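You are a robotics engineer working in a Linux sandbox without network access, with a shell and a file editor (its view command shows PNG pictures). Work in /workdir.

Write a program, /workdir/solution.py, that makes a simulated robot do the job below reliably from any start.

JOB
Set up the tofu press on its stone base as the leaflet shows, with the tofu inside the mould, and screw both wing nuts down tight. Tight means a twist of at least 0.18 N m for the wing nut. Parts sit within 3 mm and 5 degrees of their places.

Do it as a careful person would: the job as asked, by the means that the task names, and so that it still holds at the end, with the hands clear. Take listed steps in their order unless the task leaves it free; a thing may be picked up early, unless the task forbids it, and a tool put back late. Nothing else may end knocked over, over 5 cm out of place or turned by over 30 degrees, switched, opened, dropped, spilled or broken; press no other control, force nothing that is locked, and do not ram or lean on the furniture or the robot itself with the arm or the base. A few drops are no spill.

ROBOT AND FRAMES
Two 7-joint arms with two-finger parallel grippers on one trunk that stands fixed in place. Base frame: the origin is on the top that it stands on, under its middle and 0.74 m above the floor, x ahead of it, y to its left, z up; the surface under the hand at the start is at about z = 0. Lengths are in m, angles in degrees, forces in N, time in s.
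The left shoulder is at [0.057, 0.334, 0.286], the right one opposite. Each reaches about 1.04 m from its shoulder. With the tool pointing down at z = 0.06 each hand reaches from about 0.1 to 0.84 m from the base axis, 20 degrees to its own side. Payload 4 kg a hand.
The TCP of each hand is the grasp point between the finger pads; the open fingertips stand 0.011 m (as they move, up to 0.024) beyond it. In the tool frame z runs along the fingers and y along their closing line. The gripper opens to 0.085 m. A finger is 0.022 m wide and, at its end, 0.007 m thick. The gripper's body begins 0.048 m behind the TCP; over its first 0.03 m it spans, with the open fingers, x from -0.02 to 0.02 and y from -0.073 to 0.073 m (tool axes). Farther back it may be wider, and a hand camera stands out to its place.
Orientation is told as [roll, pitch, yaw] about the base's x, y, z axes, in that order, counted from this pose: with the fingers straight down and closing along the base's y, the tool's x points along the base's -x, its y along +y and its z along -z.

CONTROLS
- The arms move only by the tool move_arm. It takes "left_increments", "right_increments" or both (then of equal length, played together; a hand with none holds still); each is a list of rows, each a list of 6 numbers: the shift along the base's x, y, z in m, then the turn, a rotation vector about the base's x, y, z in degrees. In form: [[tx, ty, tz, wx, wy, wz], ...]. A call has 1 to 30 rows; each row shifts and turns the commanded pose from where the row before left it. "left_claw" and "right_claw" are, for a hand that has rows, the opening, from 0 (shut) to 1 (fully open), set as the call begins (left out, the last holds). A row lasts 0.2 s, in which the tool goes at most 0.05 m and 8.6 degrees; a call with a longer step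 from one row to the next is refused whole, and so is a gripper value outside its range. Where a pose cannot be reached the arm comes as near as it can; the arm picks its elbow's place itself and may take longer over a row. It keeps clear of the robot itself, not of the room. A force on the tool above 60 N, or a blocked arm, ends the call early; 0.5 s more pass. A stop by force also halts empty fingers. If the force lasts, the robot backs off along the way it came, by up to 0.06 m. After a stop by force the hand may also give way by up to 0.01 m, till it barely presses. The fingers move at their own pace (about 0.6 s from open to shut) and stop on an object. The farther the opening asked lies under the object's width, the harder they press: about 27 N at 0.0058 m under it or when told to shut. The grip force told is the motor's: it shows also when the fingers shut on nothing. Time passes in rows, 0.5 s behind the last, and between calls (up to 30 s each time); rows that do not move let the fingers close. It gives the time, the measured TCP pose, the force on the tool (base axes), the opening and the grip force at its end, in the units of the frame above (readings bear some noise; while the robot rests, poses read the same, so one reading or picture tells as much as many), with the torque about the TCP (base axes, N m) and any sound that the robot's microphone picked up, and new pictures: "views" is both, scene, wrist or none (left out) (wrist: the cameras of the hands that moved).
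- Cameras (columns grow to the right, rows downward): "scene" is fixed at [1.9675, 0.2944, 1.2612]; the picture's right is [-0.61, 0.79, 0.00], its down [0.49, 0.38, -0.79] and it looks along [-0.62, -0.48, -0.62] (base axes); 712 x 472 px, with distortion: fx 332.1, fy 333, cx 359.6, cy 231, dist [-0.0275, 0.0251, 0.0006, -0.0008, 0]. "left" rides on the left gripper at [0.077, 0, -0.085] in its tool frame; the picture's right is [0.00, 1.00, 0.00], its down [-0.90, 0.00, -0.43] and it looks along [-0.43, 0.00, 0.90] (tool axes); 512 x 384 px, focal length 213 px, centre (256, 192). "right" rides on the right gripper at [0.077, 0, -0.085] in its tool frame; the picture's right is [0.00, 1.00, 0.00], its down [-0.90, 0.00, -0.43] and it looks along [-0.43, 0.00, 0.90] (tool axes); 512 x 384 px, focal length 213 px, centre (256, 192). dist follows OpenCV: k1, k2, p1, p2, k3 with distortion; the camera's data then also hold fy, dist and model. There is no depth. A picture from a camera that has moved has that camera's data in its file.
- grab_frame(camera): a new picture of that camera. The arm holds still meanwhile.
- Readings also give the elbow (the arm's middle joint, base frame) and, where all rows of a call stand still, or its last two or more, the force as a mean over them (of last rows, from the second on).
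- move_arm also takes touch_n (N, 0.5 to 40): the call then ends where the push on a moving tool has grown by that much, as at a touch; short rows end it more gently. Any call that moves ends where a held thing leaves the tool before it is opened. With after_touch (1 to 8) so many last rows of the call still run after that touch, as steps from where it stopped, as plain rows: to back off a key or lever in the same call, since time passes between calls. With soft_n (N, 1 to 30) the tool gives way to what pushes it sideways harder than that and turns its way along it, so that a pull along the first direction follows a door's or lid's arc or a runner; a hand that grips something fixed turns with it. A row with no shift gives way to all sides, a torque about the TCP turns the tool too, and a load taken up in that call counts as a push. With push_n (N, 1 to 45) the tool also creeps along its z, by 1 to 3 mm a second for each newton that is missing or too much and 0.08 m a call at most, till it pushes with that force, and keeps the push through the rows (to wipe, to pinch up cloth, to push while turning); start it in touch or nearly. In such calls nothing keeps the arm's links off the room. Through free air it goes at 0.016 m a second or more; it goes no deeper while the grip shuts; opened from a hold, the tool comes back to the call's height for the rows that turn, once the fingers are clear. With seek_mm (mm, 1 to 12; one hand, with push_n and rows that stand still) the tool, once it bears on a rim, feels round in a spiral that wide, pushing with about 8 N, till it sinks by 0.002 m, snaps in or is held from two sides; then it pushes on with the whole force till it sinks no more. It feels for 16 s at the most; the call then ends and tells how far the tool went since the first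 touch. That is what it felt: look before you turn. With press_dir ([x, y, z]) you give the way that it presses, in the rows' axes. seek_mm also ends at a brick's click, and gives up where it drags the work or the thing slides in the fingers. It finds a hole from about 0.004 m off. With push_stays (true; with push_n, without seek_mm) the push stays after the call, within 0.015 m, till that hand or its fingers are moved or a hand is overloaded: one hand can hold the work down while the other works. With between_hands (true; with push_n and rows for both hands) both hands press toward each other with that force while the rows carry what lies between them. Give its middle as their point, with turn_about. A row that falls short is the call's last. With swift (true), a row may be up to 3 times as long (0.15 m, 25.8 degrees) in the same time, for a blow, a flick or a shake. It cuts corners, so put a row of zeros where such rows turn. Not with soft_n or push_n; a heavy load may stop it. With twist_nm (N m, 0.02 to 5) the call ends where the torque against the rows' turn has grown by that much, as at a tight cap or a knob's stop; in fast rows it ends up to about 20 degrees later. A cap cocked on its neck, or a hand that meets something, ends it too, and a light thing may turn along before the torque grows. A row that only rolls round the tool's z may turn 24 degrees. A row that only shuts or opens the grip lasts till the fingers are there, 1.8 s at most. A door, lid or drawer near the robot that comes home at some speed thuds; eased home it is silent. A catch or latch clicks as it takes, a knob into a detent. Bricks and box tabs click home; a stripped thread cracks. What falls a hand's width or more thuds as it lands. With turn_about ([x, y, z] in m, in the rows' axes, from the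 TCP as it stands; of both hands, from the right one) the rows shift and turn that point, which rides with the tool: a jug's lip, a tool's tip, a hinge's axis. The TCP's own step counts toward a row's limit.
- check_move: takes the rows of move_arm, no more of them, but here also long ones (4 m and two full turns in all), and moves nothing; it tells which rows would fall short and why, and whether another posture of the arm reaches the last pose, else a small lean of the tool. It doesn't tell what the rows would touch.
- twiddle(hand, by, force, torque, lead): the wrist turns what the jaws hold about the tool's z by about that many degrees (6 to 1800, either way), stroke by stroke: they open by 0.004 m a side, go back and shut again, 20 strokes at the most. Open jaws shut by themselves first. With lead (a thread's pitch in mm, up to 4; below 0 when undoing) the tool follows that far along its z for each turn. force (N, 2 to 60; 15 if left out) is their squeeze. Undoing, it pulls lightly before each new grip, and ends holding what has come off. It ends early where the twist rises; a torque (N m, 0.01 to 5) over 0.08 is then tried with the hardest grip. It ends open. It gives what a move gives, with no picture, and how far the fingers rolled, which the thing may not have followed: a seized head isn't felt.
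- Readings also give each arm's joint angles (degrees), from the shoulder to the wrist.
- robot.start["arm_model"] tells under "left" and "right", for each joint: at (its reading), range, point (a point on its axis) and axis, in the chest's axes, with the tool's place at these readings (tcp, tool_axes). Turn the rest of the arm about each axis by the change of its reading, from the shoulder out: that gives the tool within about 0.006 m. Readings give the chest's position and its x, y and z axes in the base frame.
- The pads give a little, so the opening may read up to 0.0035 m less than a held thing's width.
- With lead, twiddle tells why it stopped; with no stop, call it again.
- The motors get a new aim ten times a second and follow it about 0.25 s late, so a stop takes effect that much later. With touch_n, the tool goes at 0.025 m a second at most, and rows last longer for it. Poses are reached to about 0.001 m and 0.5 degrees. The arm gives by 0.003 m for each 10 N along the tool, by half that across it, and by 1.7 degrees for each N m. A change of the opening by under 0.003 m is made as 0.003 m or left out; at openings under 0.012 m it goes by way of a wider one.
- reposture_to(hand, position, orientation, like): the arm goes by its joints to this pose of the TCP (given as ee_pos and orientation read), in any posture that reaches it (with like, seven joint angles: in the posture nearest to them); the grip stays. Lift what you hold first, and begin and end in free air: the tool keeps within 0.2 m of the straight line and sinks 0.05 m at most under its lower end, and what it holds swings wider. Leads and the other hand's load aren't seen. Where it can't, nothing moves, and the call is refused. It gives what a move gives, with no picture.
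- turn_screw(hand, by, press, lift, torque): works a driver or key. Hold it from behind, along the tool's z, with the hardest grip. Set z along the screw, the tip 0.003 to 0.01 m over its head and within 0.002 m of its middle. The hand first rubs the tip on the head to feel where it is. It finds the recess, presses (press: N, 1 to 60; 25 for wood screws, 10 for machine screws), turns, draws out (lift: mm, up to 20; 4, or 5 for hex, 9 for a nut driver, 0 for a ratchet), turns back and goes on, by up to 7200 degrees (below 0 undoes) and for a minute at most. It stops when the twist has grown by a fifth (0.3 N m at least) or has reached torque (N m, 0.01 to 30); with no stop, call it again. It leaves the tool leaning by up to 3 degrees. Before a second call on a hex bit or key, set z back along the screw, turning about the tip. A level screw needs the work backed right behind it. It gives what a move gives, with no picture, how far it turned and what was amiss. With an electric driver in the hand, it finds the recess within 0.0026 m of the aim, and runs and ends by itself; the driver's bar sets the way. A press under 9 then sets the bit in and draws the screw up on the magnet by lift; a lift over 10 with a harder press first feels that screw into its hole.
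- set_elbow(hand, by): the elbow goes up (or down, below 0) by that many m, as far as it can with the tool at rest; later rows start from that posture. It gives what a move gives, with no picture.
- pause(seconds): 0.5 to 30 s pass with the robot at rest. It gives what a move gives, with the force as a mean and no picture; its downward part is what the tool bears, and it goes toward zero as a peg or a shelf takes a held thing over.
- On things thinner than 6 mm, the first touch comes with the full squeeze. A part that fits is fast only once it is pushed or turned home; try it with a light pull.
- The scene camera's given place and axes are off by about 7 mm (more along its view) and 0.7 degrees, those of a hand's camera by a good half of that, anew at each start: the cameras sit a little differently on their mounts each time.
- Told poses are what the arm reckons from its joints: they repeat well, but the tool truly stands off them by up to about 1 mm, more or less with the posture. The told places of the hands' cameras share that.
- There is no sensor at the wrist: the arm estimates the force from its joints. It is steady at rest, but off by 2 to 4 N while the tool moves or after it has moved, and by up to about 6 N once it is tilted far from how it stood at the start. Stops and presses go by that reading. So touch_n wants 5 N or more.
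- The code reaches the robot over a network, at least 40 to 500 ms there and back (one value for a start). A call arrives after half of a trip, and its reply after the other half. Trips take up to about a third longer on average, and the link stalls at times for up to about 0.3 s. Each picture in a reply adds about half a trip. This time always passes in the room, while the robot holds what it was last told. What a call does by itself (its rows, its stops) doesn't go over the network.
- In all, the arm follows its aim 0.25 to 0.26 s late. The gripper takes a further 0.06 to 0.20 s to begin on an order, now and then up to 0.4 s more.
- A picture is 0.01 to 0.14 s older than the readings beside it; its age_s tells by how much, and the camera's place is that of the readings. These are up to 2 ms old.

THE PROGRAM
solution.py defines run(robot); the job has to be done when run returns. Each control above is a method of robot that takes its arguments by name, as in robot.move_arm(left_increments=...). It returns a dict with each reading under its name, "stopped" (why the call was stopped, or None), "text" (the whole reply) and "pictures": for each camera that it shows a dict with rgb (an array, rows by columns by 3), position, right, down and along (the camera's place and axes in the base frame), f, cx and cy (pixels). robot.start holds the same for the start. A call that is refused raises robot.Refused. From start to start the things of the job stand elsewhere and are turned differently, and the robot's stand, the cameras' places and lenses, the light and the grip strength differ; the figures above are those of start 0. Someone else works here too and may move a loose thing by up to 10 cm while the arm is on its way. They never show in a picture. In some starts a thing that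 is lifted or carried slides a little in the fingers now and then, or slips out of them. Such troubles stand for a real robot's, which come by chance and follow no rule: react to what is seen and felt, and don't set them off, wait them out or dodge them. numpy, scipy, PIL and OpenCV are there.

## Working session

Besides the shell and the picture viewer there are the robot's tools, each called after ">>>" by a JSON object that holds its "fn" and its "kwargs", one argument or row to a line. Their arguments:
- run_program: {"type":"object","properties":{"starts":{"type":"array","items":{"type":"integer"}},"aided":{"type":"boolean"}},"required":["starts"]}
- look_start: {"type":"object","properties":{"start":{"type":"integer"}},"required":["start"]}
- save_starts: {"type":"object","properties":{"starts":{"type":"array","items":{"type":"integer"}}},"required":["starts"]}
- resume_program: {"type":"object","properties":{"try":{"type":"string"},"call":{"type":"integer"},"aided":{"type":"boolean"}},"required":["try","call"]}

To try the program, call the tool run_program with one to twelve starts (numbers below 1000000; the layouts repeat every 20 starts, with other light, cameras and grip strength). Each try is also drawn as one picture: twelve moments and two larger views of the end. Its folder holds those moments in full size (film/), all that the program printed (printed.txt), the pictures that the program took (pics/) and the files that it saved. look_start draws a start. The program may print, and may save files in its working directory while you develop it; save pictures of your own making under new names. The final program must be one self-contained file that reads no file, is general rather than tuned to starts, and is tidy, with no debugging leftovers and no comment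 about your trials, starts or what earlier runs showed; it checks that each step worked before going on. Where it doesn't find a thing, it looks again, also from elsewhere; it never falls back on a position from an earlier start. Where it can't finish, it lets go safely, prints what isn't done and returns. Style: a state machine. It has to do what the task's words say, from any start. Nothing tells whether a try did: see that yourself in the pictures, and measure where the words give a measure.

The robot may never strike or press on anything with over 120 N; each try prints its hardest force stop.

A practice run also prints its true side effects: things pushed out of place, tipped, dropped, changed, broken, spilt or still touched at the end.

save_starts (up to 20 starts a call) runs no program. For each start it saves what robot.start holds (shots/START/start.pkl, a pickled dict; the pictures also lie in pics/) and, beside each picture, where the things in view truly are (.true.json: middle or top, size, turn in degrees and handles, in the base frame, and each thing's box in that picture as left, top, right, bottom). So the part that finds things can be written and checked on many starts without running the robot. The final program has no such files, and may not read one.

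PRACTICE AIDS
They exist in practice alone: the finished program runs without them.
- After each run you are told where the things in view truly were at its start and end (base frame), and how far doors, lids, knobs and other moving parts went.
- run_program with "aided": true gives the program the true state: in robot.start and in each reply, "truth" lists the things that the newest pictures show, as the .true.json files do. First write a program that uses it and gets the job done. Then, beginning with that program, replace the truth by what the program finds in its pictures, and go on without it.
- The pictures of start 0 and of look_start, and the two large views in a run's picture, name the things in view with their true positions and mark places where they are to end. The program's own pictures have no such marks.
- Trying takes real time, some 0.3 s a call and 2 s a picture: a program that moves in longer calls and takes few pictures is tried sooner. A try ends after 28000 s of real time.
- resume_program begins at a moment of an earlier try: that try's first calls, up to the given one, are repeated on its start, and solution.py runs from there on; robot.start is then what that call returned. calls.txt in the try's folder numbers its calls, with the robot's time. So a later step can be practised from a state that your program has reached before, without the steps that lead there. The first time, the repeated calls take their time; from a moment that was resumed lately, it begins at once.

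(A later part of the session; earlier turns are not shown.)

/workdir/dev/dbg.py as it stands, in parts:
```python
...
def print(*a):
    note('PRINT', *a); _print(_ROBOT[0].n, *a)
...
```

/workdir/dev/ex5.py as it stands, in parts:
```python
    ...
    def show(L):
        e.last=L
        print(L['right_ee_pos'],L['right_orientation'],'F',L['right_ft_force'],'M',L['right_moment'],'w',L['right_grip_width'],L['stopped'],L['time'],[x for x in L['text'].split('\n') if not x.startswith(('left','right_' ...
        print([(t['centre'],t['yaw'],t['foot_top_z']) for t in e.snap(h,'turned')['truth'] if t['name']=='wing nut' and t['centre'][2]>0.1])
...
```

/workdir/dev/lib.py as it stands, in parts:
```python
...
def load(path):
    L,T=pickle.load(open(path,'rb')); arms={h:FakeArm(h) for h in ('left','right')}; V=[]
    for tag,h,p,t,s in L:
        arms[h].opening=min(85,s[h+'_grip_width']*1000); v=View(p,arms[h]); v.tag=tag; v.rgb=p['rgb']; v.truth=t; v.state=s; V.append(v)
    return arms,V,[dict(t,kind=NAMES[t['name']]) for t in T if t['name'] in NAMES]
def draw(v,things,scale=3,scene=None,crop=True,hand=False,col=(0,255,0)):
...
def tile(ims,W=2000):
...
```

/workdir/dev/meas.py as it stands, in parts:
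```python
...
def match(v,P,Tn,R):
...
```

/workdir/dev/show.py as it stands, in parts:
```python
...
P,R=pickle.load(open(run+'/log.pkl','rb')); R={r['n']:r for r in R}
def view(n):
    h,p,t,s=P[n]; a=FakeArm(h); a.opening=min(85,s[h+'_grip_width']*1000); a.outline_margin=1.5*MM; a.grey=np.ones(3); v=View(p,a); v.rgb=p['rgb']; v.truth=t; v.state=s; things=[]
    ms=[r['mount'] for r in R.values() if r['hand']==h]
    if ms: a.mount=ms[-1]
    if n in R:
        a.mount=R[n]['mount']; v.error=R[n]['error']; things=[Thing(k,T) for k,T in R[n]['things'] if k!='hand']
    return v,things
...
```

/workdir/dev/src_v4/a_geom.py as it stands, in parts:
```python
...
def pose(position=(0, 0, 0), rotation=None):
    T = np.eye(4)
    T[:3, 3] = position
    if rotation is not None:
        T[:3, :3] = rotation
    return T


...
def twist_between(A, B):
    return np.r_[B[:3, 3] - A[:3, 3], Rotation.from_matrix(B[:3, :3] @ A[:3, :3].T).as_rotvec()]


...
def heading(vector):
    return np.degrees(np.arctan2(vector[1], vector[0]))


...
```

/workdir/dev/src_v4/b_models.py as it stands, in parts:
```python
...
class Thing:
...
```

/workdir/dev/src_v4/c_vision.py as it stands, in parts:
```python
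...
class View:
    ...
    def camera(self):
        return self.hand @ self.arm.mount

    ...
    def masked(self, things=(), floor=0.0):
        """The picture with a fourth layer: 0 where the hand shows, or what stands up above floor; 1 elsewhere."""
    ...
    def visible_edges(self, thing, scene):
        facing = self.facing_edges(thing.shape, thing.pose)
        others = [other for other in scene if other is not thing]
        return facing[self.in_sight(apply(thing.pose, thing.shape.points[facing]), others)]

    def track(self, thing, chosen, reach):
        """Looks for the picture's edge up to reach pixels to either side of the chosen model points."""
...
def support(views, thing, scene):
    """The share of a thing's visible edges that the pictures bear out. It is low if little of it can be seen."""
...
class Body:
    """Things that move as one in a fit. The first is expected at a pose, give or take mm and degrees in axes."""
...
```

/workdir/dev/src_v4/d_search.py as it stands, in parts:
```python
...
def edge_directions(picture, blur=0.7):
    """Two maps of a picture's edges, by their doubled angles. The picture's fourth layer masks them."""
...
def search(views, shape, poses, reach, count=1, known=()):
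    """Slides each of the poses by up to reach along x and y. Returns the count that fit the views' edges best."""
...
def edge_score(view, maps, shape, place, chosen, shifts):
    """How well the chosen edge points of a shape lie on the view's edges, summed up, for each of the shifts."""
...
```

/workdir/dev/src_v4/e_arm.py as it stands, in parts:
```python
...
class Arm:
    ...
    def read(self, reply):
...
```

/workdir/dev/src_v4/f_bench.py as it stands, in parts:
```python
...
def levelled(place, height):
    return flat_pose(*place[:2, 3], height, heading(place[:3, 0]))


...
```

View /workdir/v/s.png

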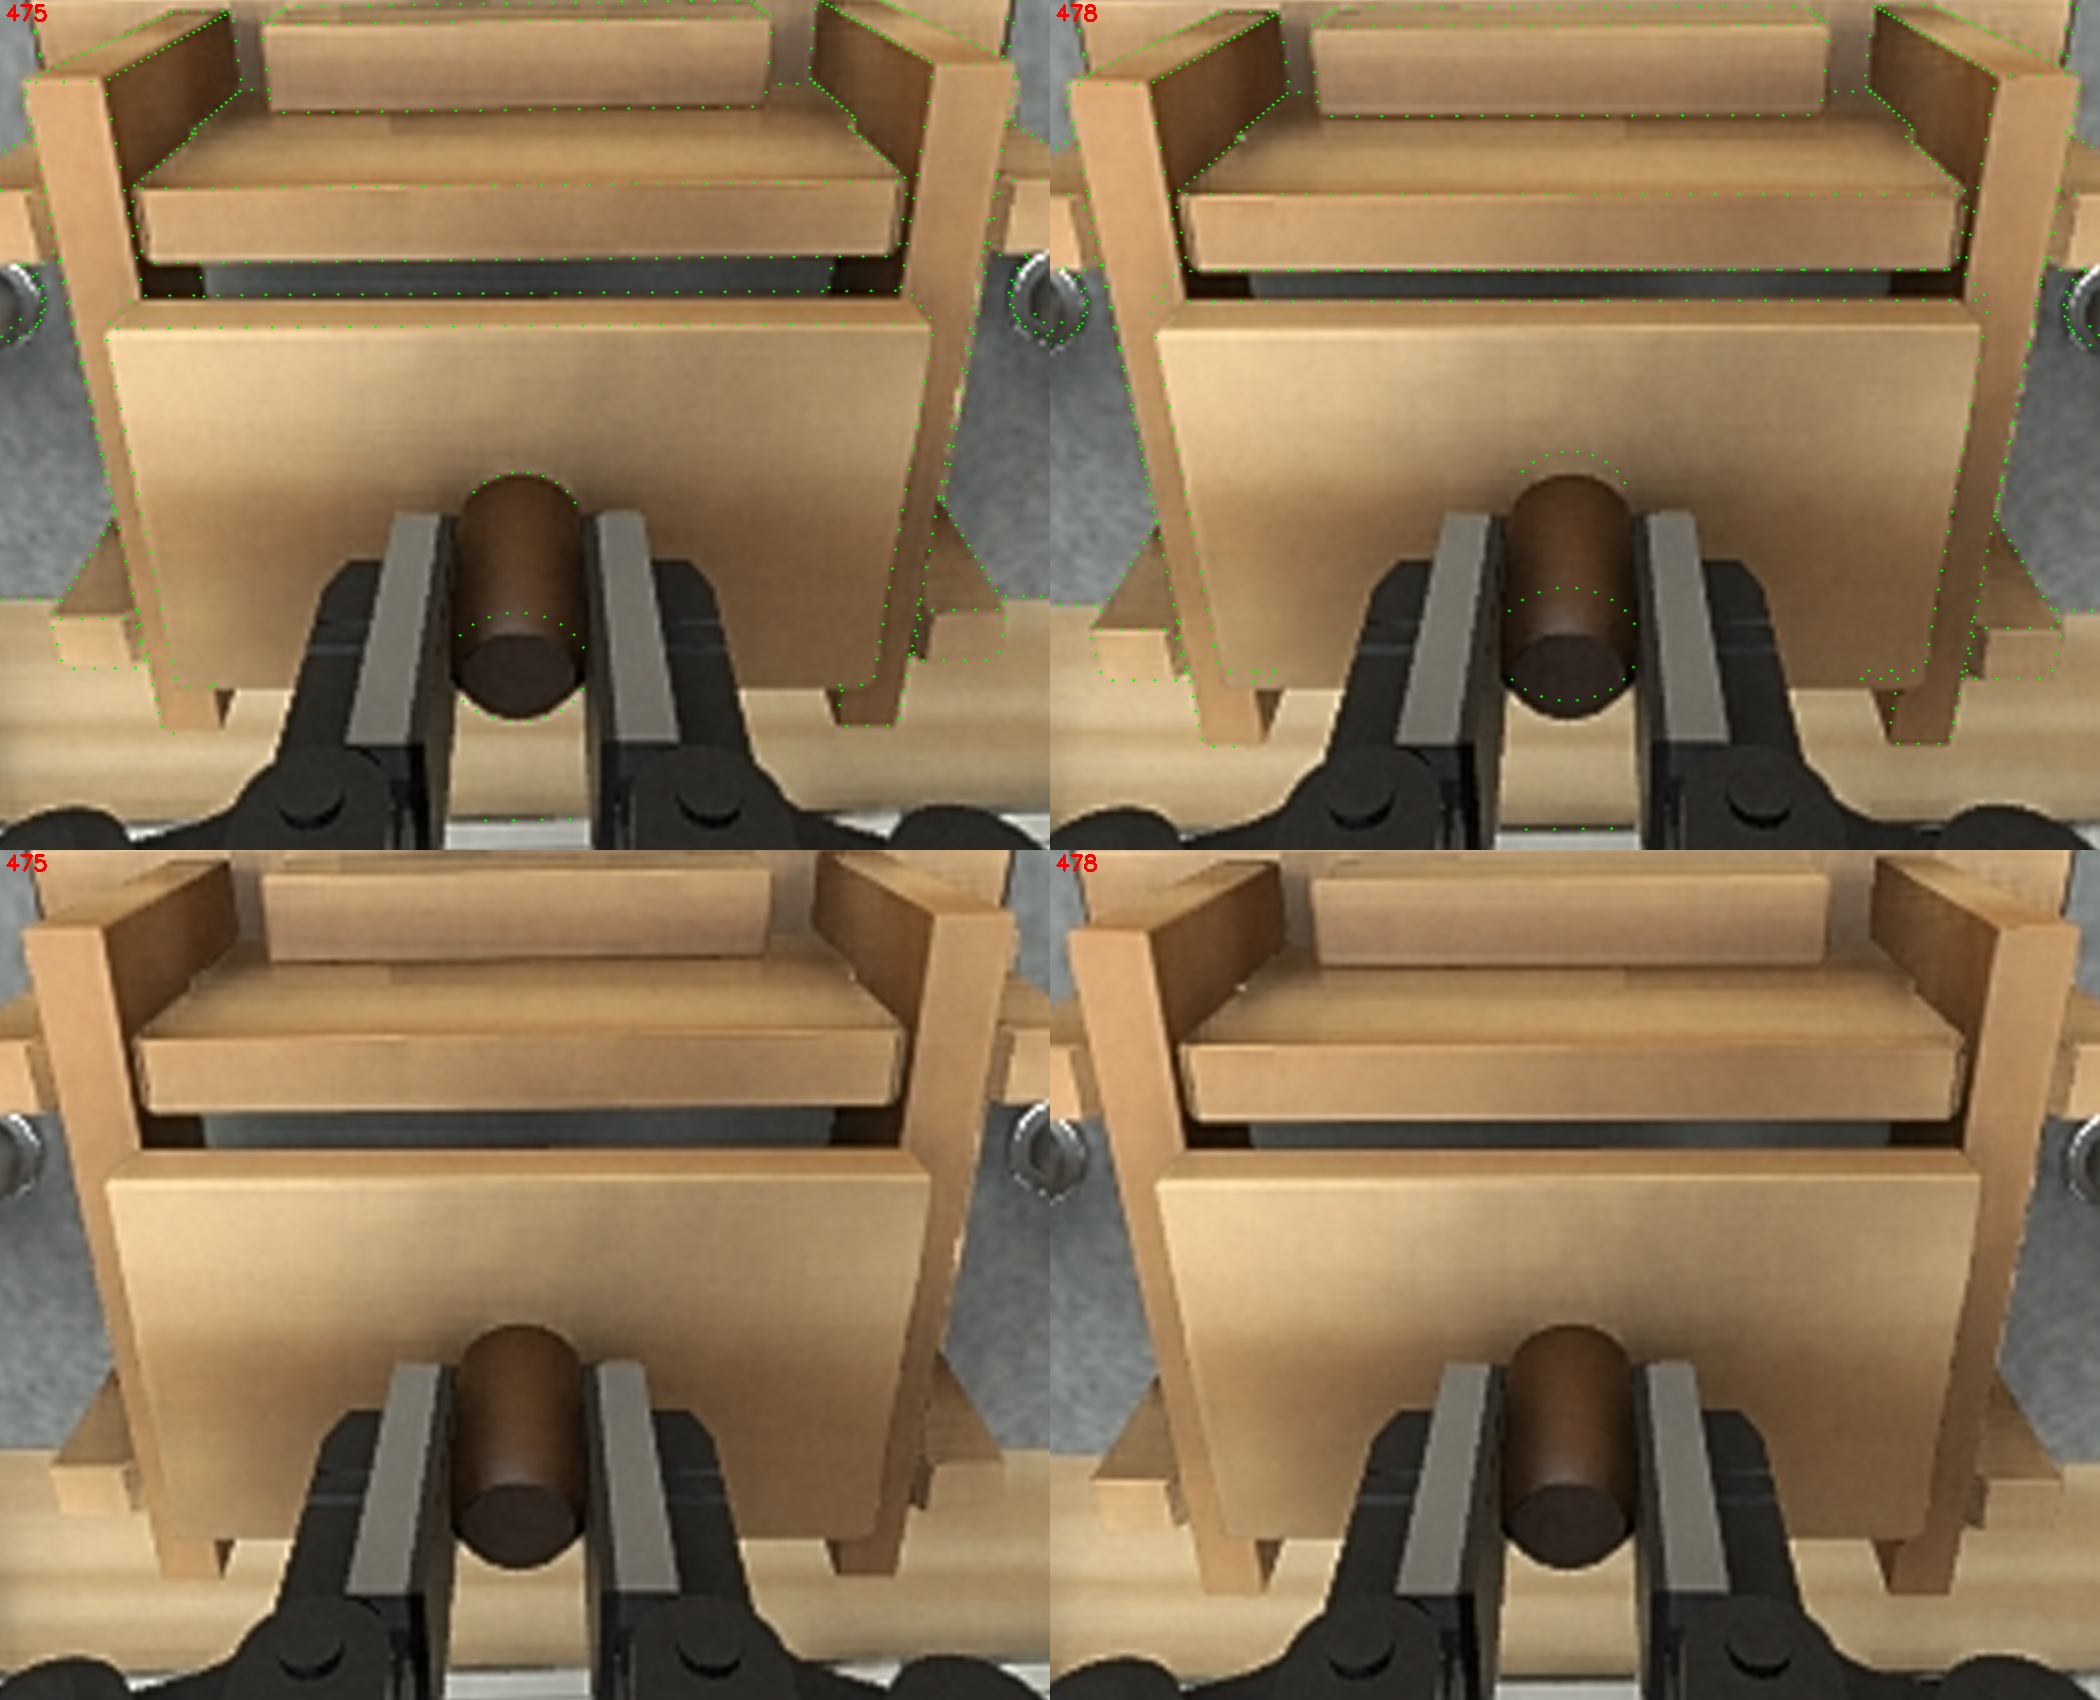

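```bash
cd /workdir && cat > dev/sl.py <<'E'
import glob,re,sys
for d in sorted(sum([glob.glob(f'/workdir/runs/{r}_*') for r in sys.argv[1:]],[])):
    L=[re.sub(r' +',' ',l).strip() for l in open(d+'/notes.txt',errors='ignore')]
    kind='';first=True;prevT='';cnt=0;blocked=False
    for i,l in enumerate(L):
        m=re.match(r"\d+ (\w+) \['(.*)'\]",l)
        if m: kind=m[2]
        if ' spot ' in l: first=True; blocked=False
        if 'BLOCKED' in l: blocked=True
        if 'PRINT' in l: cnt+=1
        if ' slides ' in l and ' watch ' in L[i+1] and cnt<3 and not blocked:
            w=L[i+1]; mer=[float(x) for x in re.search(r'\[(.*)\]',l)[1].split()]
            print(d.split('/')[-1][1:], l.split()[0], kind[:7], 'F' if first else 'L', '%.2f %.2f'%(mer[0]-.06,max(mer)), re.search(r'chg (\[[^]]*\])',w)[1].replace('[ ','['), 'h%d'%float(re.search(r'err \[([^]]*)\]',w)[1].split()[2]), '' if first else prevT, w[w.rfind('T['):].replace('[ ','['))
        if ' watch [' in l: first=False; prevT=l[l.rfind('T['):].replace('[ ','[')
E
python dev/sl.py 030 031 032
```

```text
30_start0 80 drain b L 0.50 0.57 [0.2 -0.2 -0. -0.2 0. 0.1] h12 T[-1 -1 0]/0 T[-1 -2 0]/0
30_start0 95 drain b L 0.50 0.57 [0. 0. -0.1 -0. -0.1 0. ] h0 T[-1 -1 0]/1 T[-1 -1 0]/0
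30_start0 128 tofu F 0.37 0.47 [-3. -0.2 -4.5 -1.7 -6.9 0. ] h29  T[0 -2 -4]/1
30_start0 140 tofu L 0.53 0.66 [0.8 -0.2 1.6 0.1 1.1 0. ] h0 T[0 -1 -2]/2 T[-1 -1 1]/1
30_start11 78 drain b F 0.54 0.66 [0.8 -0.2 -0.2 -0.1 0. 0.1] h29  T[-1 0 1]/0
30_start11 135 tofu L 0.56 0.67 [-2.1 -0.1 -1.5 -0.3 -2.5 0.4] h6 T[-1 0 1]/0 T[1 1 0]/0
30_start11 144 tofu L 0.57 0.63 [1.2 0.2 1.5 0.1 -0.1 -0.4] h1 T[0 1 0]/3 T[-1 0 1]/1
30_start11 153 tofu L 0.50 0.63 [0.1 -0. 0.3 -0.3 -0.3 0.2] h0 T[-1 0 0]/1 T[-1 0 1]/0
30_start11 214 long bo L 0.63 0.69 [-0.2 0. 0.1 -0. 0. 0. ] h9 T[0 1 0]/0 T[0 1 0]/0
30_start11 220 long bo L 0.63 0.71 [-0. -0.2 0. 0.2 -0.1 0. ] h0 T[0 1 1]/0 T[0 1 1]/0
30_start11 269 long bo L 0.66 0.72 [-0.2 0.2 -0.1 -0.2 0. 0. ] h16 T[0 0 1]/1 T[0 0 0]/1
30_start11 290 long bo L 0.66 0.72 [-0.2 -0.1 0.2 0.1 0.1 0.1] h5 T[0 0 0]/1 T[0 -1 1]/1
30_start11 293 long bo L 0.64 0.74 [-0.1 -0. -0.1 -0. -0.1 0.1] h0 T[0 -1 1]/1 T[0 0 1]/0
30_start12 234 long bo F 0.49 0.60 [-0.7 -0.1 2.8 0.5 0.1 0. ] h40  T[0 0 0]/0
30_start12 822 wing nu F 0.46 0.52 [1. 0.9 -2.3 -1.3 -0.8 -0.1] h38  T[0 1 0]/4
30_start3 239 long bo F 0.49 0.66 [0.2 0.5 5.2 -0.4 0.3 0.1] h39  T[-1 0 1]/0
30_start3 242 long bo L 0.65 0.71 [-0. -0.1 0.1 0.1 -0.1 0.1] h26 T[-1 0 1]/0 T[0 1 0]/1
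30_start3 364 short b F 0.32 0.73 [0.4 0.2 7.8 -0.2 1.2 0.2] h78  T[0 0 0]/1
30_start3 512 pressin L 0.50 0.61 [-0.2 0.2 -0.3 0.5 1. -0.3] h0 T[-2 1 1]/2 T[0 2 0]/0
30_start5 176 long bo F 0.55 0.61 [0.5 -1.1 -0.3 1.4 -0. 0.2] h42  T[0 0 0]/0
30_start6 482 pressin F 0.37 0.55 [-0.6 -0.7 -0.3 0. -1.1 0.1] h39  T[1 0 1]/0
30_start6 485 pressin L 0.55 0.71 [4.2 0.1 -0. 0.1 1.5 0.3] h22 T[1 0 1]/0 T[-3 1 1]/2
30_start6 497 pressin L 0.41 0.49 [-2.4 -0.1 -0.2 -0.2 -0.1 -0.2] h-1 T[-3 1 1]/0 T[-1 0 1]/0
30_start6 528 pressin F 0.41 0.49 [-0.1 -0.6 -0.2 0.1 -0.7 -0.1] h40  T[1 0 0]/1
30_start6 534 pressin L 0.54 0.70 [3.9 0. 0.2 0.1 1.6 0.1] h21 T[0 0 0]/1 T[-3 1 0]/2
30_start6 549 pressin L 0.51 0.58 [-1.7 0.1 -0.2 -0. 0.6 0.1] h0 T[-3 0 1]/0 T[-1 0 1]/0
30_start6 580 pressin F 0.40 0.49 [-0.2 -0.7 -0.2 0.6 -1.3 -0.2] h40  T[1 1 0]/1
30_start6 583 pressin L 0.55 0.71 [4.3 0. -0. -0.1 2. 0.1] h22 T[1 1 0]/1 T[-3 1 1]/2
30_start8 629 wing nu F 0.55 0.67 [2.4 -0.9 1. 1.6 4.5 -0.3] h33  T[0 -2 1]/4Traceback (most recent call last):
  File "/workdir/dev/sl.py", line 3, in <module>
    L=[re.sub(r' +',' ',l).strip() for l in open(d+'/notes.txt',errors='ignore')]
                                            ~~~~^^^^^^^^^^^^^^^^^^^^^^^^^^^^^^^^
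FileNotFoundError: [Errno 2] No such file or directory: '/workdir/runs/031_start3/notes.txt'
```

```bash
cd /workdir && python dev/sl.py 032
```

```text
32_start14 78 drain b F 0.28 0.73 [0.3 -0.1 3.8 -0.5 0.2 -0.2] h26  T[0 -1 0]/0
32_start14 139 tofu L 0.64 0.74 [-0.8 0.8 -0.2 -1.5 -1.1 -0.6] h0 T[-1 -1 0]/1 T[-1 -1 0]/1
32_start15 129 tofu F 0.62 0.69 [-0.8 -0.1 3.2 -0.1 -0.9 -0.6] h22  T[0 0 0]/1
32_start15 391 short b F 0.36 0.71 [-4.1 0.4 6.2 0.5 -2.6 -0.4] h76  T[-1 0 0]/3
32_start15 474 pressin F 0.44 0.73 [0.1 -0.4 7.8 0.2 0.4 2.1] h32  T[-1 1 0]/0
32_start16 112 drain b F 0.21 0.50 [-0.1 0.4 8.2 -0.3 -0.1 -0. ] h20  T[0 1 -1]/0
32_start18 537 pressin L 0.57 0.64 [-0. 0.1 0.2 -0.2 1.7 -0.1] h-1 T[-1 -1 0]/2 T[-2 0 0]/1
32_start19 105 drain b F 0.33 0.57 [-0.7 0.2 5.5 0.4 -0.1 0.2] h24  T[0 0 1]/0
32_start19 162 tofu F 0.25 0.76 [-1.7 -0. 7.8 0.5 -1.4 0.3] h17  T[0 1 1]/1
32_start19 211 long bo F 0.51 0.72 [-1.4 -0.3 5.3 -0.1 0.1 0.3] h38  T[0 -1 1]/0
32_start19 381 short b L 0.59 0.72 [1.9 0.1 4.5 -0.2 1.4 0.3] h62 T[0 0 0]/0 T[1 1 0]/1
32_start3 131 tofu F 0.39 0.68 [-2. -1.4 6.2 1.5 -0.3 0. ] h19  T[0 2 2]/0
32_start3 260 long bo L 0.64 0.71 [0.1 -0.2 0. 0.2 0.1 -0. ] h17 T[0 0 1]/0 T[-1 0 1]/0
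32_start3 275 long bo L 0.65 0.75 [-0.8 0.3 0.5 -0.3 0. -0. ] h8 T[-1 1 0]/1 T[-1 1 1]/0
32_start3 284 long bo L 0.67 0.73 [-0.2 0.3 0.5 -0.3 0.2 0. ] h4 T[-1 1 0]/1 T[0 0 1]/1
32_start3 703 crossba F 0.26 0.75 [-1.5 -0.1 6.3 -0. -1.5 -0.1] h49  T[-1 2 0]/2
32_start6 409 short b L 0.78 0.84 [-0.2 -0.1 0.7 0.1 -0.1 -0. ] h62 T[-1 1 -1]/1 T[-1 0 0]/1
32_start6 479 pressin L 0.56 0.68 [3.1 -0.1 -0.4 0.3 -0.4 0.4] h20 T[0 0 1]/0 T[-3 1 1]/0
32_start6 494 pressin L 0.40 0.51 [-2.7 -0. -0.2 -0.1 -0.8 0.1] h-1 T[-3 0 1]/0 T[-1 1 1]/1
32_start6 546 pressin L 0.58 0.71 [3.3 -0.1 -0.2 0. -0.3 -0.1] h21 T[0 0 0]/0 T[-3 1 0]/0
32_start6 558 pressin L 0.40 0.52 [-3.5 0.1 -0. 0.5 0.7 0.3] h-1 T[-3 1 0]/1 T[0 0 1]/0
32_start8 147 tofu L 0.45 0.70 [-1.4 0. 4.6 -0.6 -0.8 0.3] h0 T[-1 -1 1]/1 T[-1 -1 1]/0
```

```bash
cd /workdir && ./n 032_start16 0 120 "$(cat X)|stray|stroke|twists" | cut -c1-150 | grep -vE "board 0|tofu \[|nut \[|block \[|bar \[|board \[" ; S=2 python dev/show.py 032_start16 89 90
```

```text
 0 get_bearings drain board
 11 base 0.80
 26 cal [(0.82), (0.74), (0.83), (0.73), (0.73)] [6.57 -3.01 -4.84 -3.16 -0.68 -1.09]
 26 leaflet [(1.0), (0.44), (0.29), (0.28), (0.24), (0.21)] [207.61 15.37 136.52]
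 26 tray [(0.89)] [486.4 -272.29 3.27]
 26 get_bearings drain board
 37 base 0.79
 52 cal [(0.69), (0.7), (0.78), (0.71), (0.68)] [-2.44 -4.75 7.81 1.51 -8.18 -1.89]
 52 tray [(0.76)] [476.19 315.66 3.08]
 60 examine 0.81 [566.89 -270.21 19.23] [-0. 0. 1.] T[0 0 0]/0
 60 plan [('right', 'fit', 0.0, 70, [469, 8, 21])]
 63 PRINT drain board: it is no longer where it was seen
 71 examine 0.82 [551.16 -296.61 19.28] [-0. 0. 1.] T[0 1 0]/0
 71 plan [('right', 'fit', 0.0, 70, [469, 8, 21])]
 78 pick 0.79 [-0.08 -0.44 0.41] 14.00 38.70 [0. -0.5 0.4] T[1 1 0]/0
 85 spot [457 68 143] [0.13 -0.74 -0.66] 5.10
 87 watch [0.79 0.25 0.34 0.24] chg [-0. -0.3 -0.3 -1.4 0.1 -0.5] err [1.5 -0.7 29.9 -0.6 -0.2 0.7] F -2 T[1 1 0]/0
 90 PRINT drain board: the press is no longer where it was seen
 90 find_press drain board
 110 spot [457 68 143] [0.13 -0.74 -0.66] 5.14
 112 slides [0.27 0.5 0.23 0.27]
 112 watch [0.78 0.23 0.45 0.19] chg [-0.1 0.4 8.2 -0.3 -0.1 -0.] err [0.9 -0.8 20.5 -0.3 0. 0.8] F -1 T[0 1 -1]/0
 115 PRINT drain board: the press is no longer where it was seen
 115 find_press drain board
```

View /workdir/v/s.png

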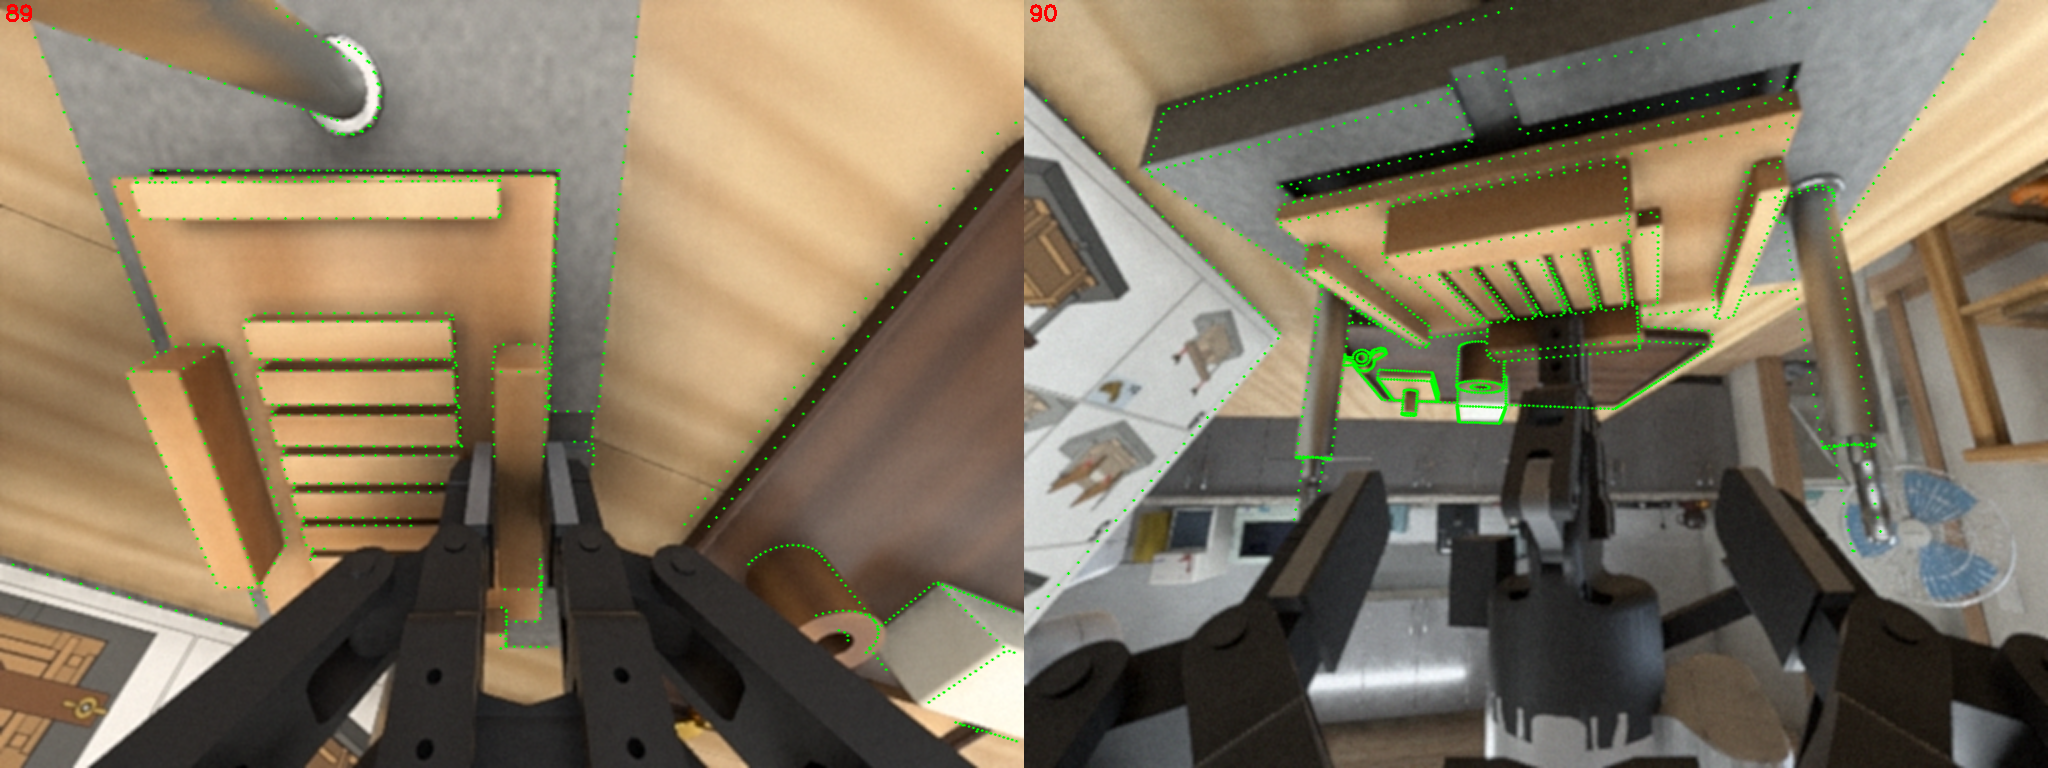

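```bash
cd /workdir && cat > /tmp/t.py <<'E'
import sys; sys.argv=['x','032_start16']
exec(open('/workdir/dev/show.py').read())
v,things=view(87); print('err',v.error*1000)
ims=[draw(v,things,scale=2,crop=False)]
v.error=np.zeros(6)
ims.append(draw(v,things,scale=2,crop=False))
b=[t for t in things if t.kind=='base'][0]
print(b.pose[:3,3]*1000,heading(b.pose[:3,0]),[ (t['centre'],t.get('turn')) for t in v.truth if 'base' in t['name']])
for n in (60,71,78,86): 
    n=min(R,key=lambda k:abs(k-n)); T=[T for k,T in R[n]['things'] if k=='base'][0]; print(n,T[:3,3]*1000,heading(T[:3,0]))
cv2.imwrite('/workdir/v/s.png',tile(ims,2100))
E
python /tmp/t.py
```

```text
err [ 0.86 -1.09  0.89  2.51  4.57 -3.64]
[466.62   8.25   0.41] 24.570900961192446 [([0.467, 0.01, 0.076], None)]
60 [469.51   8.51  -0.16] 24.948607457088315
71 [469.51   8.51  -0.16] 24.948607457088315
79 [469.51   8.51  -0.16] 24.948607457088315
86 [466.62   8.25   0.41] 24.570900961192446
```

View /workdir/v/s.png

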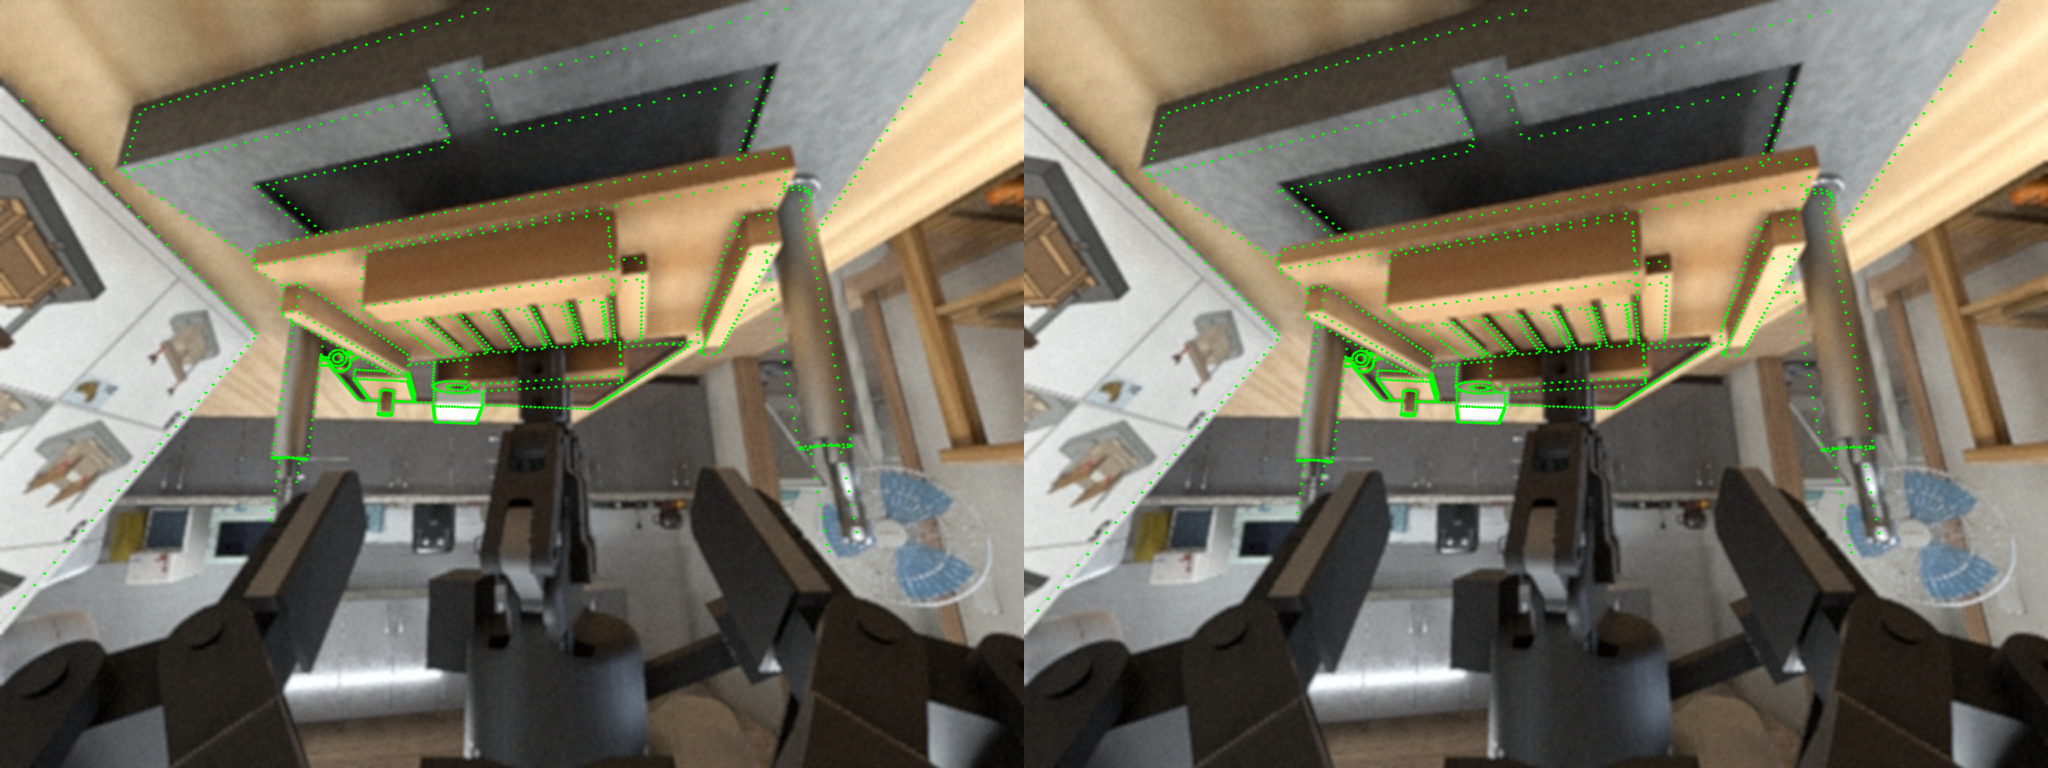

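```bash
cd /workdir && cat dev/lib.py | head -40; cat > /tmp/t.py <<'E'
import sys; sys.argv=['x','032_start16']
exec(open('/workdir/dev/show.py').read())
print([(n,P[n][0][0]) for n in P if n<95])
print(P[87][1]['f'],P[87][1]['cx'],P[87][1]['cy'], P[86][1]['f'])
E
python /tmp/t.py
```

```text
import glob,pickle,time,sys
exec(''.join(open(f).read() for f in sorted(glob.glob('/workdir/src/*.py'))))
np.set_printoptions(precision=2,suppress=True,linewidth=170)
class FakeArm:
    def __init__(s,name): s.name=name; s.mount=CAMERA; s.outline_margin=8*MM; s.opening=85
NAMES={'stone press base':'base','drain board':'drain board','block of tofu':'tofu','pressing board':'pressing board','round pressure block':'block','press crossbar':'crossbar','long mould board':'long board','short mould board':'short board','wing nut':'wing nut','mould board tray':'tray','tofu tray':'tray','tofu press leaflet':'leaflet'}
def load(path):
    L,T=pickle.load(open(path,'rb')); arms={h:FakeArm(h) for h in ('left','right')}; V=[]
    for tag,h,p,t,s in L:
        arms[h].opening=min(85,s[h+'_grip_width']*1000); v=View(p,arms[h]); v.tag=tag; v.rgb=p['rgb']; v.truth=t; v.state=s; V.append(v)
    return arms,V,[dict(t,kind=NAMES[t['name']]) for t in T if t['name'] in NAMES]
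def draw(v,things,scale=3,scene=None,crop=True,hand=False,col=(0,255,0)):
    im=cv2.resize(np.ascontiguousarray(v.rgb[:,:,::-1]),None,fx=scale,fy=scale,interpolation=cv2.INTER_CUBIC); A=[]
    for t in things:
        i=v.visible_edges(t,scene or things)
        if len(i): A.append(v.project(apply(t.pose,t.shape.points[i]))[0])
    if hand:
        sh=Shape(v.hand_shape.solids[2:],spacing=2); A.append(v.project(apply(v.hand,sh.points[v.facing_edges(sh,v.hand)]))[0].clip(-5,600))
    if not A: return im
    p=(np.vstack(A)+.5)*scale-.5
    for a in p: cv2.circle(im,tuple(np.round(a*8).astype(int)),6,col,-1,cv2.LINE_AA,3)
    if not crop: return im
    lo=np.maximum(p.min(0)-30,0).astype(int); hi=(p.max(0)+30).astype(int)
    return im[lo[1]:hi[1],lo[0]:hi[0]]
def tile(ims,W=2000):
    rows=[];cur=[];w=0
    for im in ims:
        if w+im.shape[1]>W and cur: rows.append(cur);cur=[];w=0
        cur.append(im);w+=im.shape[1]
    rows.append(cur); WW=max(sum(i.shape[1] for i in r) for r in rows); out=[]
    for r in rows:
        o=np.zeros((max(i.shape[0] for i in r),WW,3),np.uint8);x=0
        for i in r: o[:i.shape[0],x:x+i.shape[1]]=i;x+=i.shape[1]
        out.append(o)
    return np.vstack(out)
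[(5, 'r'), (8, 'r'), (11, 'r'), (14, 'r'), (17, 'r'), (20, 'r'), (23, 'r'), (26, 'r'), (31, 'l'), (34, 'l'), (37, 'l'), (40, 'l'), (43, 'l'), (46, 'l'), (49, 'l'), (52, 'l'), (57, 'r'), (60, 'r'), (63, 'r'), (68, 'r'), (71, 'r'), (74, 'r'), (79, 'r'), (86, 'r'), (87, 'l'), (89, 'r'), (90, 'l')]
213.2 256.0 192.0 213.2
```

```bash
cd /workdir && cat > /tmp/t.py <<'E'
import sys; sys.argv=['x','032_start16']
exec(open('/workdir/dev/show.py').read())
def cal(ns,scale=1,play=FIRM,start=None):
    V=[view(n)[0] for n in ns]; arm=V[0].arm
    for v in V: v.arm=arm; v.focal*=scale; v.error=np.zeros(6)
    if start is not None: arm.mount=start
    base=Thing('base',[T for k,T in R[60]['things'] if k=='base'][0].copy())
    body=Body([base],(30,30,0.7),(0.05,0.05,10),expected=levelled(base.pose,0))
    fit(V,[body],[],reaches=(5,4,4,3,3,2,2,2,2,2),calibrate=arm,view_play=play)
    print(scale,play,'sup',np.array([support([v],base,[]) for v in V]),'mount',twist_between(CAMERA,arm.mount)*1000,'base',base.pose[:3,3]*1000)
    return V,base
for s in (0.98,0.99,1,1.01,1.02): V,base=cal((40,43,46,49,52),s)
V,base=cal((40,43,46,49,52))
for v in V: print(v.error*1000, v.camera[:3,3], v.camera[:3,2], v.state['left_joint angles'])
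for s in (0.99,1,1.01): cal((14,17,20,23,26),s)
v=view(87)[0]; print(v.camera[:3,3], v.camera[:3,2], v.state['left_joint angles'], v.state['left_ee_pos'], v.told[:3,3])
E
python /tmp/t.py
```

```text
0.98 (0.3, 0.03) sup [0.69 0.69 0.78 0.7  0.7 ] mount [-4.82 -4.92 13.27  0.   -8.68  0.04] base [469.53   8.53  -0.12]
0.99 (0.3, 0.03) sup [0.7  0.7  0.78 0.7  0.7 ] mount [-3.76 -4.79 10.47  0.11 -7.98  1.1 ] base [469.54   8.55  -0.14]
1 (0.3, 0.03) sup [0.69 0.7  0.78 0.71 0.7 ] mount [-2.71 -4.81  7.53  0.41 -7.18  0.43] base [469.5    8.55  -0.16]
1.01 (0.3, 0.03) sup [0.7  0.7  0.78 0.72 0.7 ] mount [-1.61 -4.84  4.7   0.73 -6.64 -0.31] base [469.47   8.55  -0.23]
1.02 (0.3, 0.03) sup [0.71 0.7  0.77 0.73 0.69] mount [-0.74 -5.01  1.92  0.69 -5.53 -1.26] base [469.41   8.56  -0.25]
1 (0.3, 0.03) sup [0.69 0.7  0.78 0.71 0.7 ] mount [-2.71 -4.81  7.53  0.41 -7.18  0.43] base [469.5    8.55  -0.16]
[-0.05 -0.12 -0.02 -0.1   0.07  0.07] [0.53 0.11 0.32] [-0.2  -0.37 -0.91] [26.6, 32.2, -11.6, 74.9, 7.3, 73.6, -100.0]
[ 0.04 -0.04 -0.03  0.09 -0.03  0.14] [0.55 0.   0.34] [-0.27  0.02 -0.96] [25.4, 30.7, -25.6, 79.9, 21.9, 65.7, -51.4]
[ 0.18  0.11  0.15  0.03 -0.04 -0.15] [ 0.52 -0.13  0.31] [-0.14  0.46 -0.88] [25.9, 47.3, -40.9, 56.2, 29.4, 87.7, 14.5]
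[-0.27  0.09 -0.05  0.12  0.18 -0.06] [ 0.46 -0.02  0.35] [ 0.08  0.06 -1.  ] [-1.3, 52.6, -66.9, 65.4, 26.7, 85.6, 84.1]
[ 0.1  -0.04 -0.02 -0.05 -0.04 -0.06] [ 0.47 -0.07  0.34] [ 0.04  0.26 -0.96] [5.8, 40.4, -54.8, 76.4, 25.7, 71.4, 40.9]
0.99 (0.3, 0.03) sup [0.79 0.73 0.79 0.74 0.73] mount [ 5.51 -2.71 -2.09 -2.46 -1.42 -0.68] base [467.17   8.01   0.22]
1 (0.3, 0.03) sup [0.79 0.73 0.81 0.74 0.74] mount [ 6.59 -2.95 -5.13 -2.76 -0.46 -1.49] base [467.25   8.06   0.05]
1.01 (0.3, 0.03) sup [0.79 0.74 0.82 0.74 0.72] mount [ 7.55 -2.65 -7.95 -2.41  0.52 -0.25] base [467.25   8.06  -0.03]
[0.44 0.17 0.14] [ 0.16 -0.95 -0.27] [-22.9, 41.3, -39.8, 121.6, -67.9, 23.3, -42.5] [0.4585, 0.068, 0.1436] [0.46 0.07 0.14]
```

```bash
cd /workdir && cat > /tmp/t.py <<'E'
import sys,glob,pickle
for d in sorted(glob.glob('/workdir/runs/032_*')):
    P,R=pickle.load(open(d+'/log.pkl','rb'))
    print(d[-8:],{h:(p['f'],p['cx'],p['cy']) for h,p,_,_ in P.values()}, end=' ')
    import numpy as np
    print([l.split(']')[-2][2:].split() for l in open(d+'/notes.txt',errors='ignore') if ' cal ' in l])
E
python /tmp/t.py
```

```text
2_start0 {'right': (213.2, 256.0, 192.0), 'left': (213.2, 256.0, 192.0)} [['1.11', '2.46', '2.6', '2.87', '0.64', '2.24'], ['-0.65', '-0.79', '-6.89', '-0.18', '3.38', '1.46']]
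2_start1 {'right': (213.2, 256.0, 192.0), 'left': (213.2, 256.0, 192.0)} [['0.25', '1.97', '6.12', '3.69', '-0.85', '5.45'], ['-2.06', '-2.18', '4.32', '-1.35', '-4.21', '-0.34']]
_start13 {'right': (213.2, 256.0, 192.0), 'left': (213.2, 256.0, 192.0)} [['1.44', '-1.8', '-7.66', '-2.28', '-4.97', '-2.41'], ['-1.9', '1.19', '5.63', '-1.42', '0.18', '-0.53']]
_start14 {'right': (213.2, 256.0, 192.0), 'left': (213.2, 256.0, 192.0)} [['-6.54', '0.75', '0.43', '-7.06', '-7.19', '1.67'], ['-1.95', '1.26', '-3.92', '4.42', '5.5', '-1.68']]
_start15 {'right': (213.2, 256.0, 192.0), 'left': (213.2, 256.0, 192.0)} [['1.01', '-1.35', '-5.73', '-1.25', '-3.57', '0.67'], ['1.76', '0.03', '4.84', '0.73', '-4.47', '2.18']]
_start16 {'right': (213.2, 256.0, 192.0), 'left': (213.2, 256.0, 192.0)} [['6.57', '-3.01', '-4.84', '-3.16', '-0.68', '-1.09'], ['-2.44', '-4.75', '7.81', '1.51', '-8.18', '-1.89']]
_start17 {'right': (213.2, 256.0, 192.0), 'left': (213.2, 256.0, 192.0)} [['-2.12', '-1.17', '8.17', '2.62', '-6.36', '0.43'], ['0.46', '0.5', '-6.92', '-5.53', '0.27', '1.17']]
_start18 {'right': (213.2, 256.0, 192.0), 'left': (213.2, 256.0, 192.0)} [['2.22', '0.43', '-1.6', '0.33', '1.25', '-0.36'], ['2.33', '-0.75', '3.26', '3.74', '4.87', '4.4']]
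_start19 {'right': (213.2, 256.0, 192.0), 'left': (213.2, 256.0, 192.0)} [['2.78', '-1.47', '-7.52', '-3.03', '3.', '1.37'], ['4.45', '-0.38', '-0.43', '0.75', '10.89', '3.05']]
2_start3 {'right': (213.2, 256.0, 192.0), 'left': (213.2, 256.0, 192.0)} [['2.05', '5.41', '1.15', '-6.85', '0.39', '-1.1'], ['-4.9', '-0.42', '2.1', '-0.62', '-1.91', '4.55']]
2_start6 {'right': (213.2, 256.0, 192.0), 'left': (213.2, 256.0, 192.0)} [['1.14', '1.39', '3.84', '2.6', '1.94', '5.09'], ['-0.37', '-5.37', '5.16', '-2.07', '-1.71', '0.99']]
2_start8 {'right': (213.2, 256.0, 192.0), 'left': (213.2, 256.0, 192.0)} [['2.69', '-0.74', '-6.68', '1.04', '-7.79', '0.15'], ['-1.81', '-1.42', '-4.06', '-4.99', '5.99', '0.81']]
```

```bash
cd /workdir && cat > /tmp/t.py <<'E'
import sys; sys.argv=['x','032_start16']
exec(open('/workdir/dev/show.py').read())
v,things=view(87)
base=[t for t in things if t.kind=='base'][0]; scene=[t for t in things if t.kind in('base','drain board')]
best=[]
maps=edge_directions(v.masked(),1.0)
v.error[:]=0
sh=np.array(list(product(np.arange(-9,9.1,1),repeat=3)))*MM
sc=edge_score(v,maps,base.shape,base.pose,v.visible_edges(base,scene),sh)
print(sh[np.argsort(-sc)[:5]]*1000,np.sort(sc)[::-1][:5], sc[len(sh)//2])
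e0=-sh[sc.argmax()]
f0=v.focal
for s in (0.97,0.98,0.99,1,1.01,1.02,1.03):
    v.focal=f0*s; v.error=np.r_[e0,0,0,0]
    fit([v],[Body([base],0.01,0.001)],scene,reaches=(5,4,4,3,3,2,2,2,2),view_play=(20,3))
    e=v.track(base,v.visible_edges(base,scene),2); ok=e.strength>0.15
    print(s,'%.2f'%support([v],base,scene),'rms %.3f'%np.sqrt(np.mean(np.minimum(e.offset[ok]**2,1))),v.error*1000,(v.camera[:3,3]-(v.told@v.arm.mount)[:3,3])*1000, base.pose[:3,3]*1000)
E
python /tmp/t.py
```

```text
[[ 0.  4. -1.]
 [ 0.  5.  0.]
 [ 1.  5.  0.]
 [ 0.  3. -2.]
 [ 1.  4. -1.]] [73.9  73.48 71.25 70.74 68.17] 19.202138396073416
0.97 0.62 rms 0.472 [-0.03 -8.08  0.78  8.71 -7.61  4.22] [-0.44 -8.14  1.51] [466.62   8.25   0.41]
0.98 0.65 rms 0.500 [-0.52 -7.12  1.23 10.64 -8.68  3.81] [-0.88 -7.16  2.14] [466.62   8.25   0.41]
0.99 0.69 rms 0.483 [ -1.46  -6.5    1.76  15.01 -11.41   5.16] [-1.95 -6.56  3.06] [466.62   8.25   0.41]
1 0.72 rms 0.468 [ -1.67  -5.35   2.16  15.24 -11.33   3.46] [-1.98 -5.37  3.49] [466.62   8.25   0.41]
1.01 0.72 rms 0.467 [ -1.78  -4.05   2.64  14.79 -10.98   1.45] [-1.88 -4.02  3.93] [466.62   8.25   0.41]
1.02 0.71 rms 0.494 [ -1.92  -2.63   3.15  13.48 -10.73  -0.54] [-1.81 -2.56  4.31] [466.62   8.25   0.41]
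1.03 0.69 rms 0.522 [-2.02 -1.22  3.52 12.4  -9.67 -1.77] [-1.79 -1.12  4.6 ] [466.62   8.25   0.41]
```

```bash
cd /workdir && cat > /tmp/t.py <<'E'
import sys; sys.argv=['x','032_start16']
exec(open('/workdir/dev/show.py').read())
V=[view(n)[0] for n in (40,43,46,49,52,87)]; arm=V[0].arm
v,things=view(87); drain=[t for t in things if t.kind=='drain board']
for v in V: v.arm=arm; v.error=np.zeros(6)
base=Thing('base',[T for k,T in R[60]['things'] if k=='base'][0].copy())
V[-1].error=np.array([-1.67+2.9,-5.35+.3,2.16-.5,15.24,-11.33,3.46])*MM
body=Body([base],(30,30,0.7),(0.05,0.05,10),expected=levelled(base.pose,0))
for play in ((3,0.7),(1.5,0.3),(0.8,0.15),(0.5,0.06),FIRM):
    fit(V,[body],[],reaches=(3,3,2,2,2,2),calibrate=arm,view_play=play)
    print(play,'sup',np.array([support([v],base,drain*(v is V[-1])) for v in V]),'mount',twist_between(CAMERA,arm.mount)*1000,'base',base.pose[:3,3]*1000, V[-1].error*1000)
for v in V: print(v.error*1000)
ims=[draw(V[3],[],scale=2,crop=False,hand=True)]
arm.mount=R[87]['mount']; ims.append(draw(V[3],[],scale=2,crop=False,hand=True))
cv2.imwrite('/workdir/v/s.png',tile([i[400:] for i in ims],2100))
E
python /tmp/t.py
```

```text
(3, 0.7) sup [0.7  0.71 0.78 0.72 0.7  0.72] mount [-3.33 -3.98  7.31 -0.6  -4.98  5.34] base [469.2    9.72  -0.05] [ 0.58 -3.52  1.01  9.35 -5.46  4.34]
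(1.5, 0.3) sup [0.69 0.71 0.78 0.72 0.7  0.72] mount [-3.57 -3.84  8.01 -1.3  -5.98  9.92] base [469.15   9.59  -0.4 ] [ 0.72 -2.48  0.78  5.7  -2.26  1.82]
(0.8, 0.15) sup [0.7  0.7  0.79 0.71 0.69 0.72] mount [-4.11 -3.75  8.38 -1.59 -4.71 12.16] base [469.17   9.44  -0.98] [ 0.71 -1.55  0.19  0.81 -1.19  0.61]
(0.5, 0.06) sup [0.7  0.7  0.78 0.71 0.69 0.7 ] mount [-4.14 -3.58  9.26 -1.6  -4.67 13.58] base [469.22   9.07  -1.74] [ 0.61 -1.09  0.05 -0.12 -0.24  0.28]
(0.3, 0.03) sup [0.69 0.7  0.78 0.72 0.69 0.7 ] mount [-4.04 -3.38 10.22 -1.48 -5.1  15.03] base [469.27   8.86  -2.49] [ 0.36 -0.6   0.05 -0.11 -0.06  0.13]
[-0.25  0.3   0.04  0.21  0.11 -0.08]
[-0.01  0.23  0.06  0.24  0.05  0.09]
[ 0.21 -0.26  0.23 -0.08 -0.1  -0.08]
[-0.32  0.33  0.    0.31  0.2  -0.11]
[ 0.01 -0.    0.07  0.03  0.01 -0.02]
[ 0.36 -0.6   0.05 -0.11 -0.06  0.13]
```

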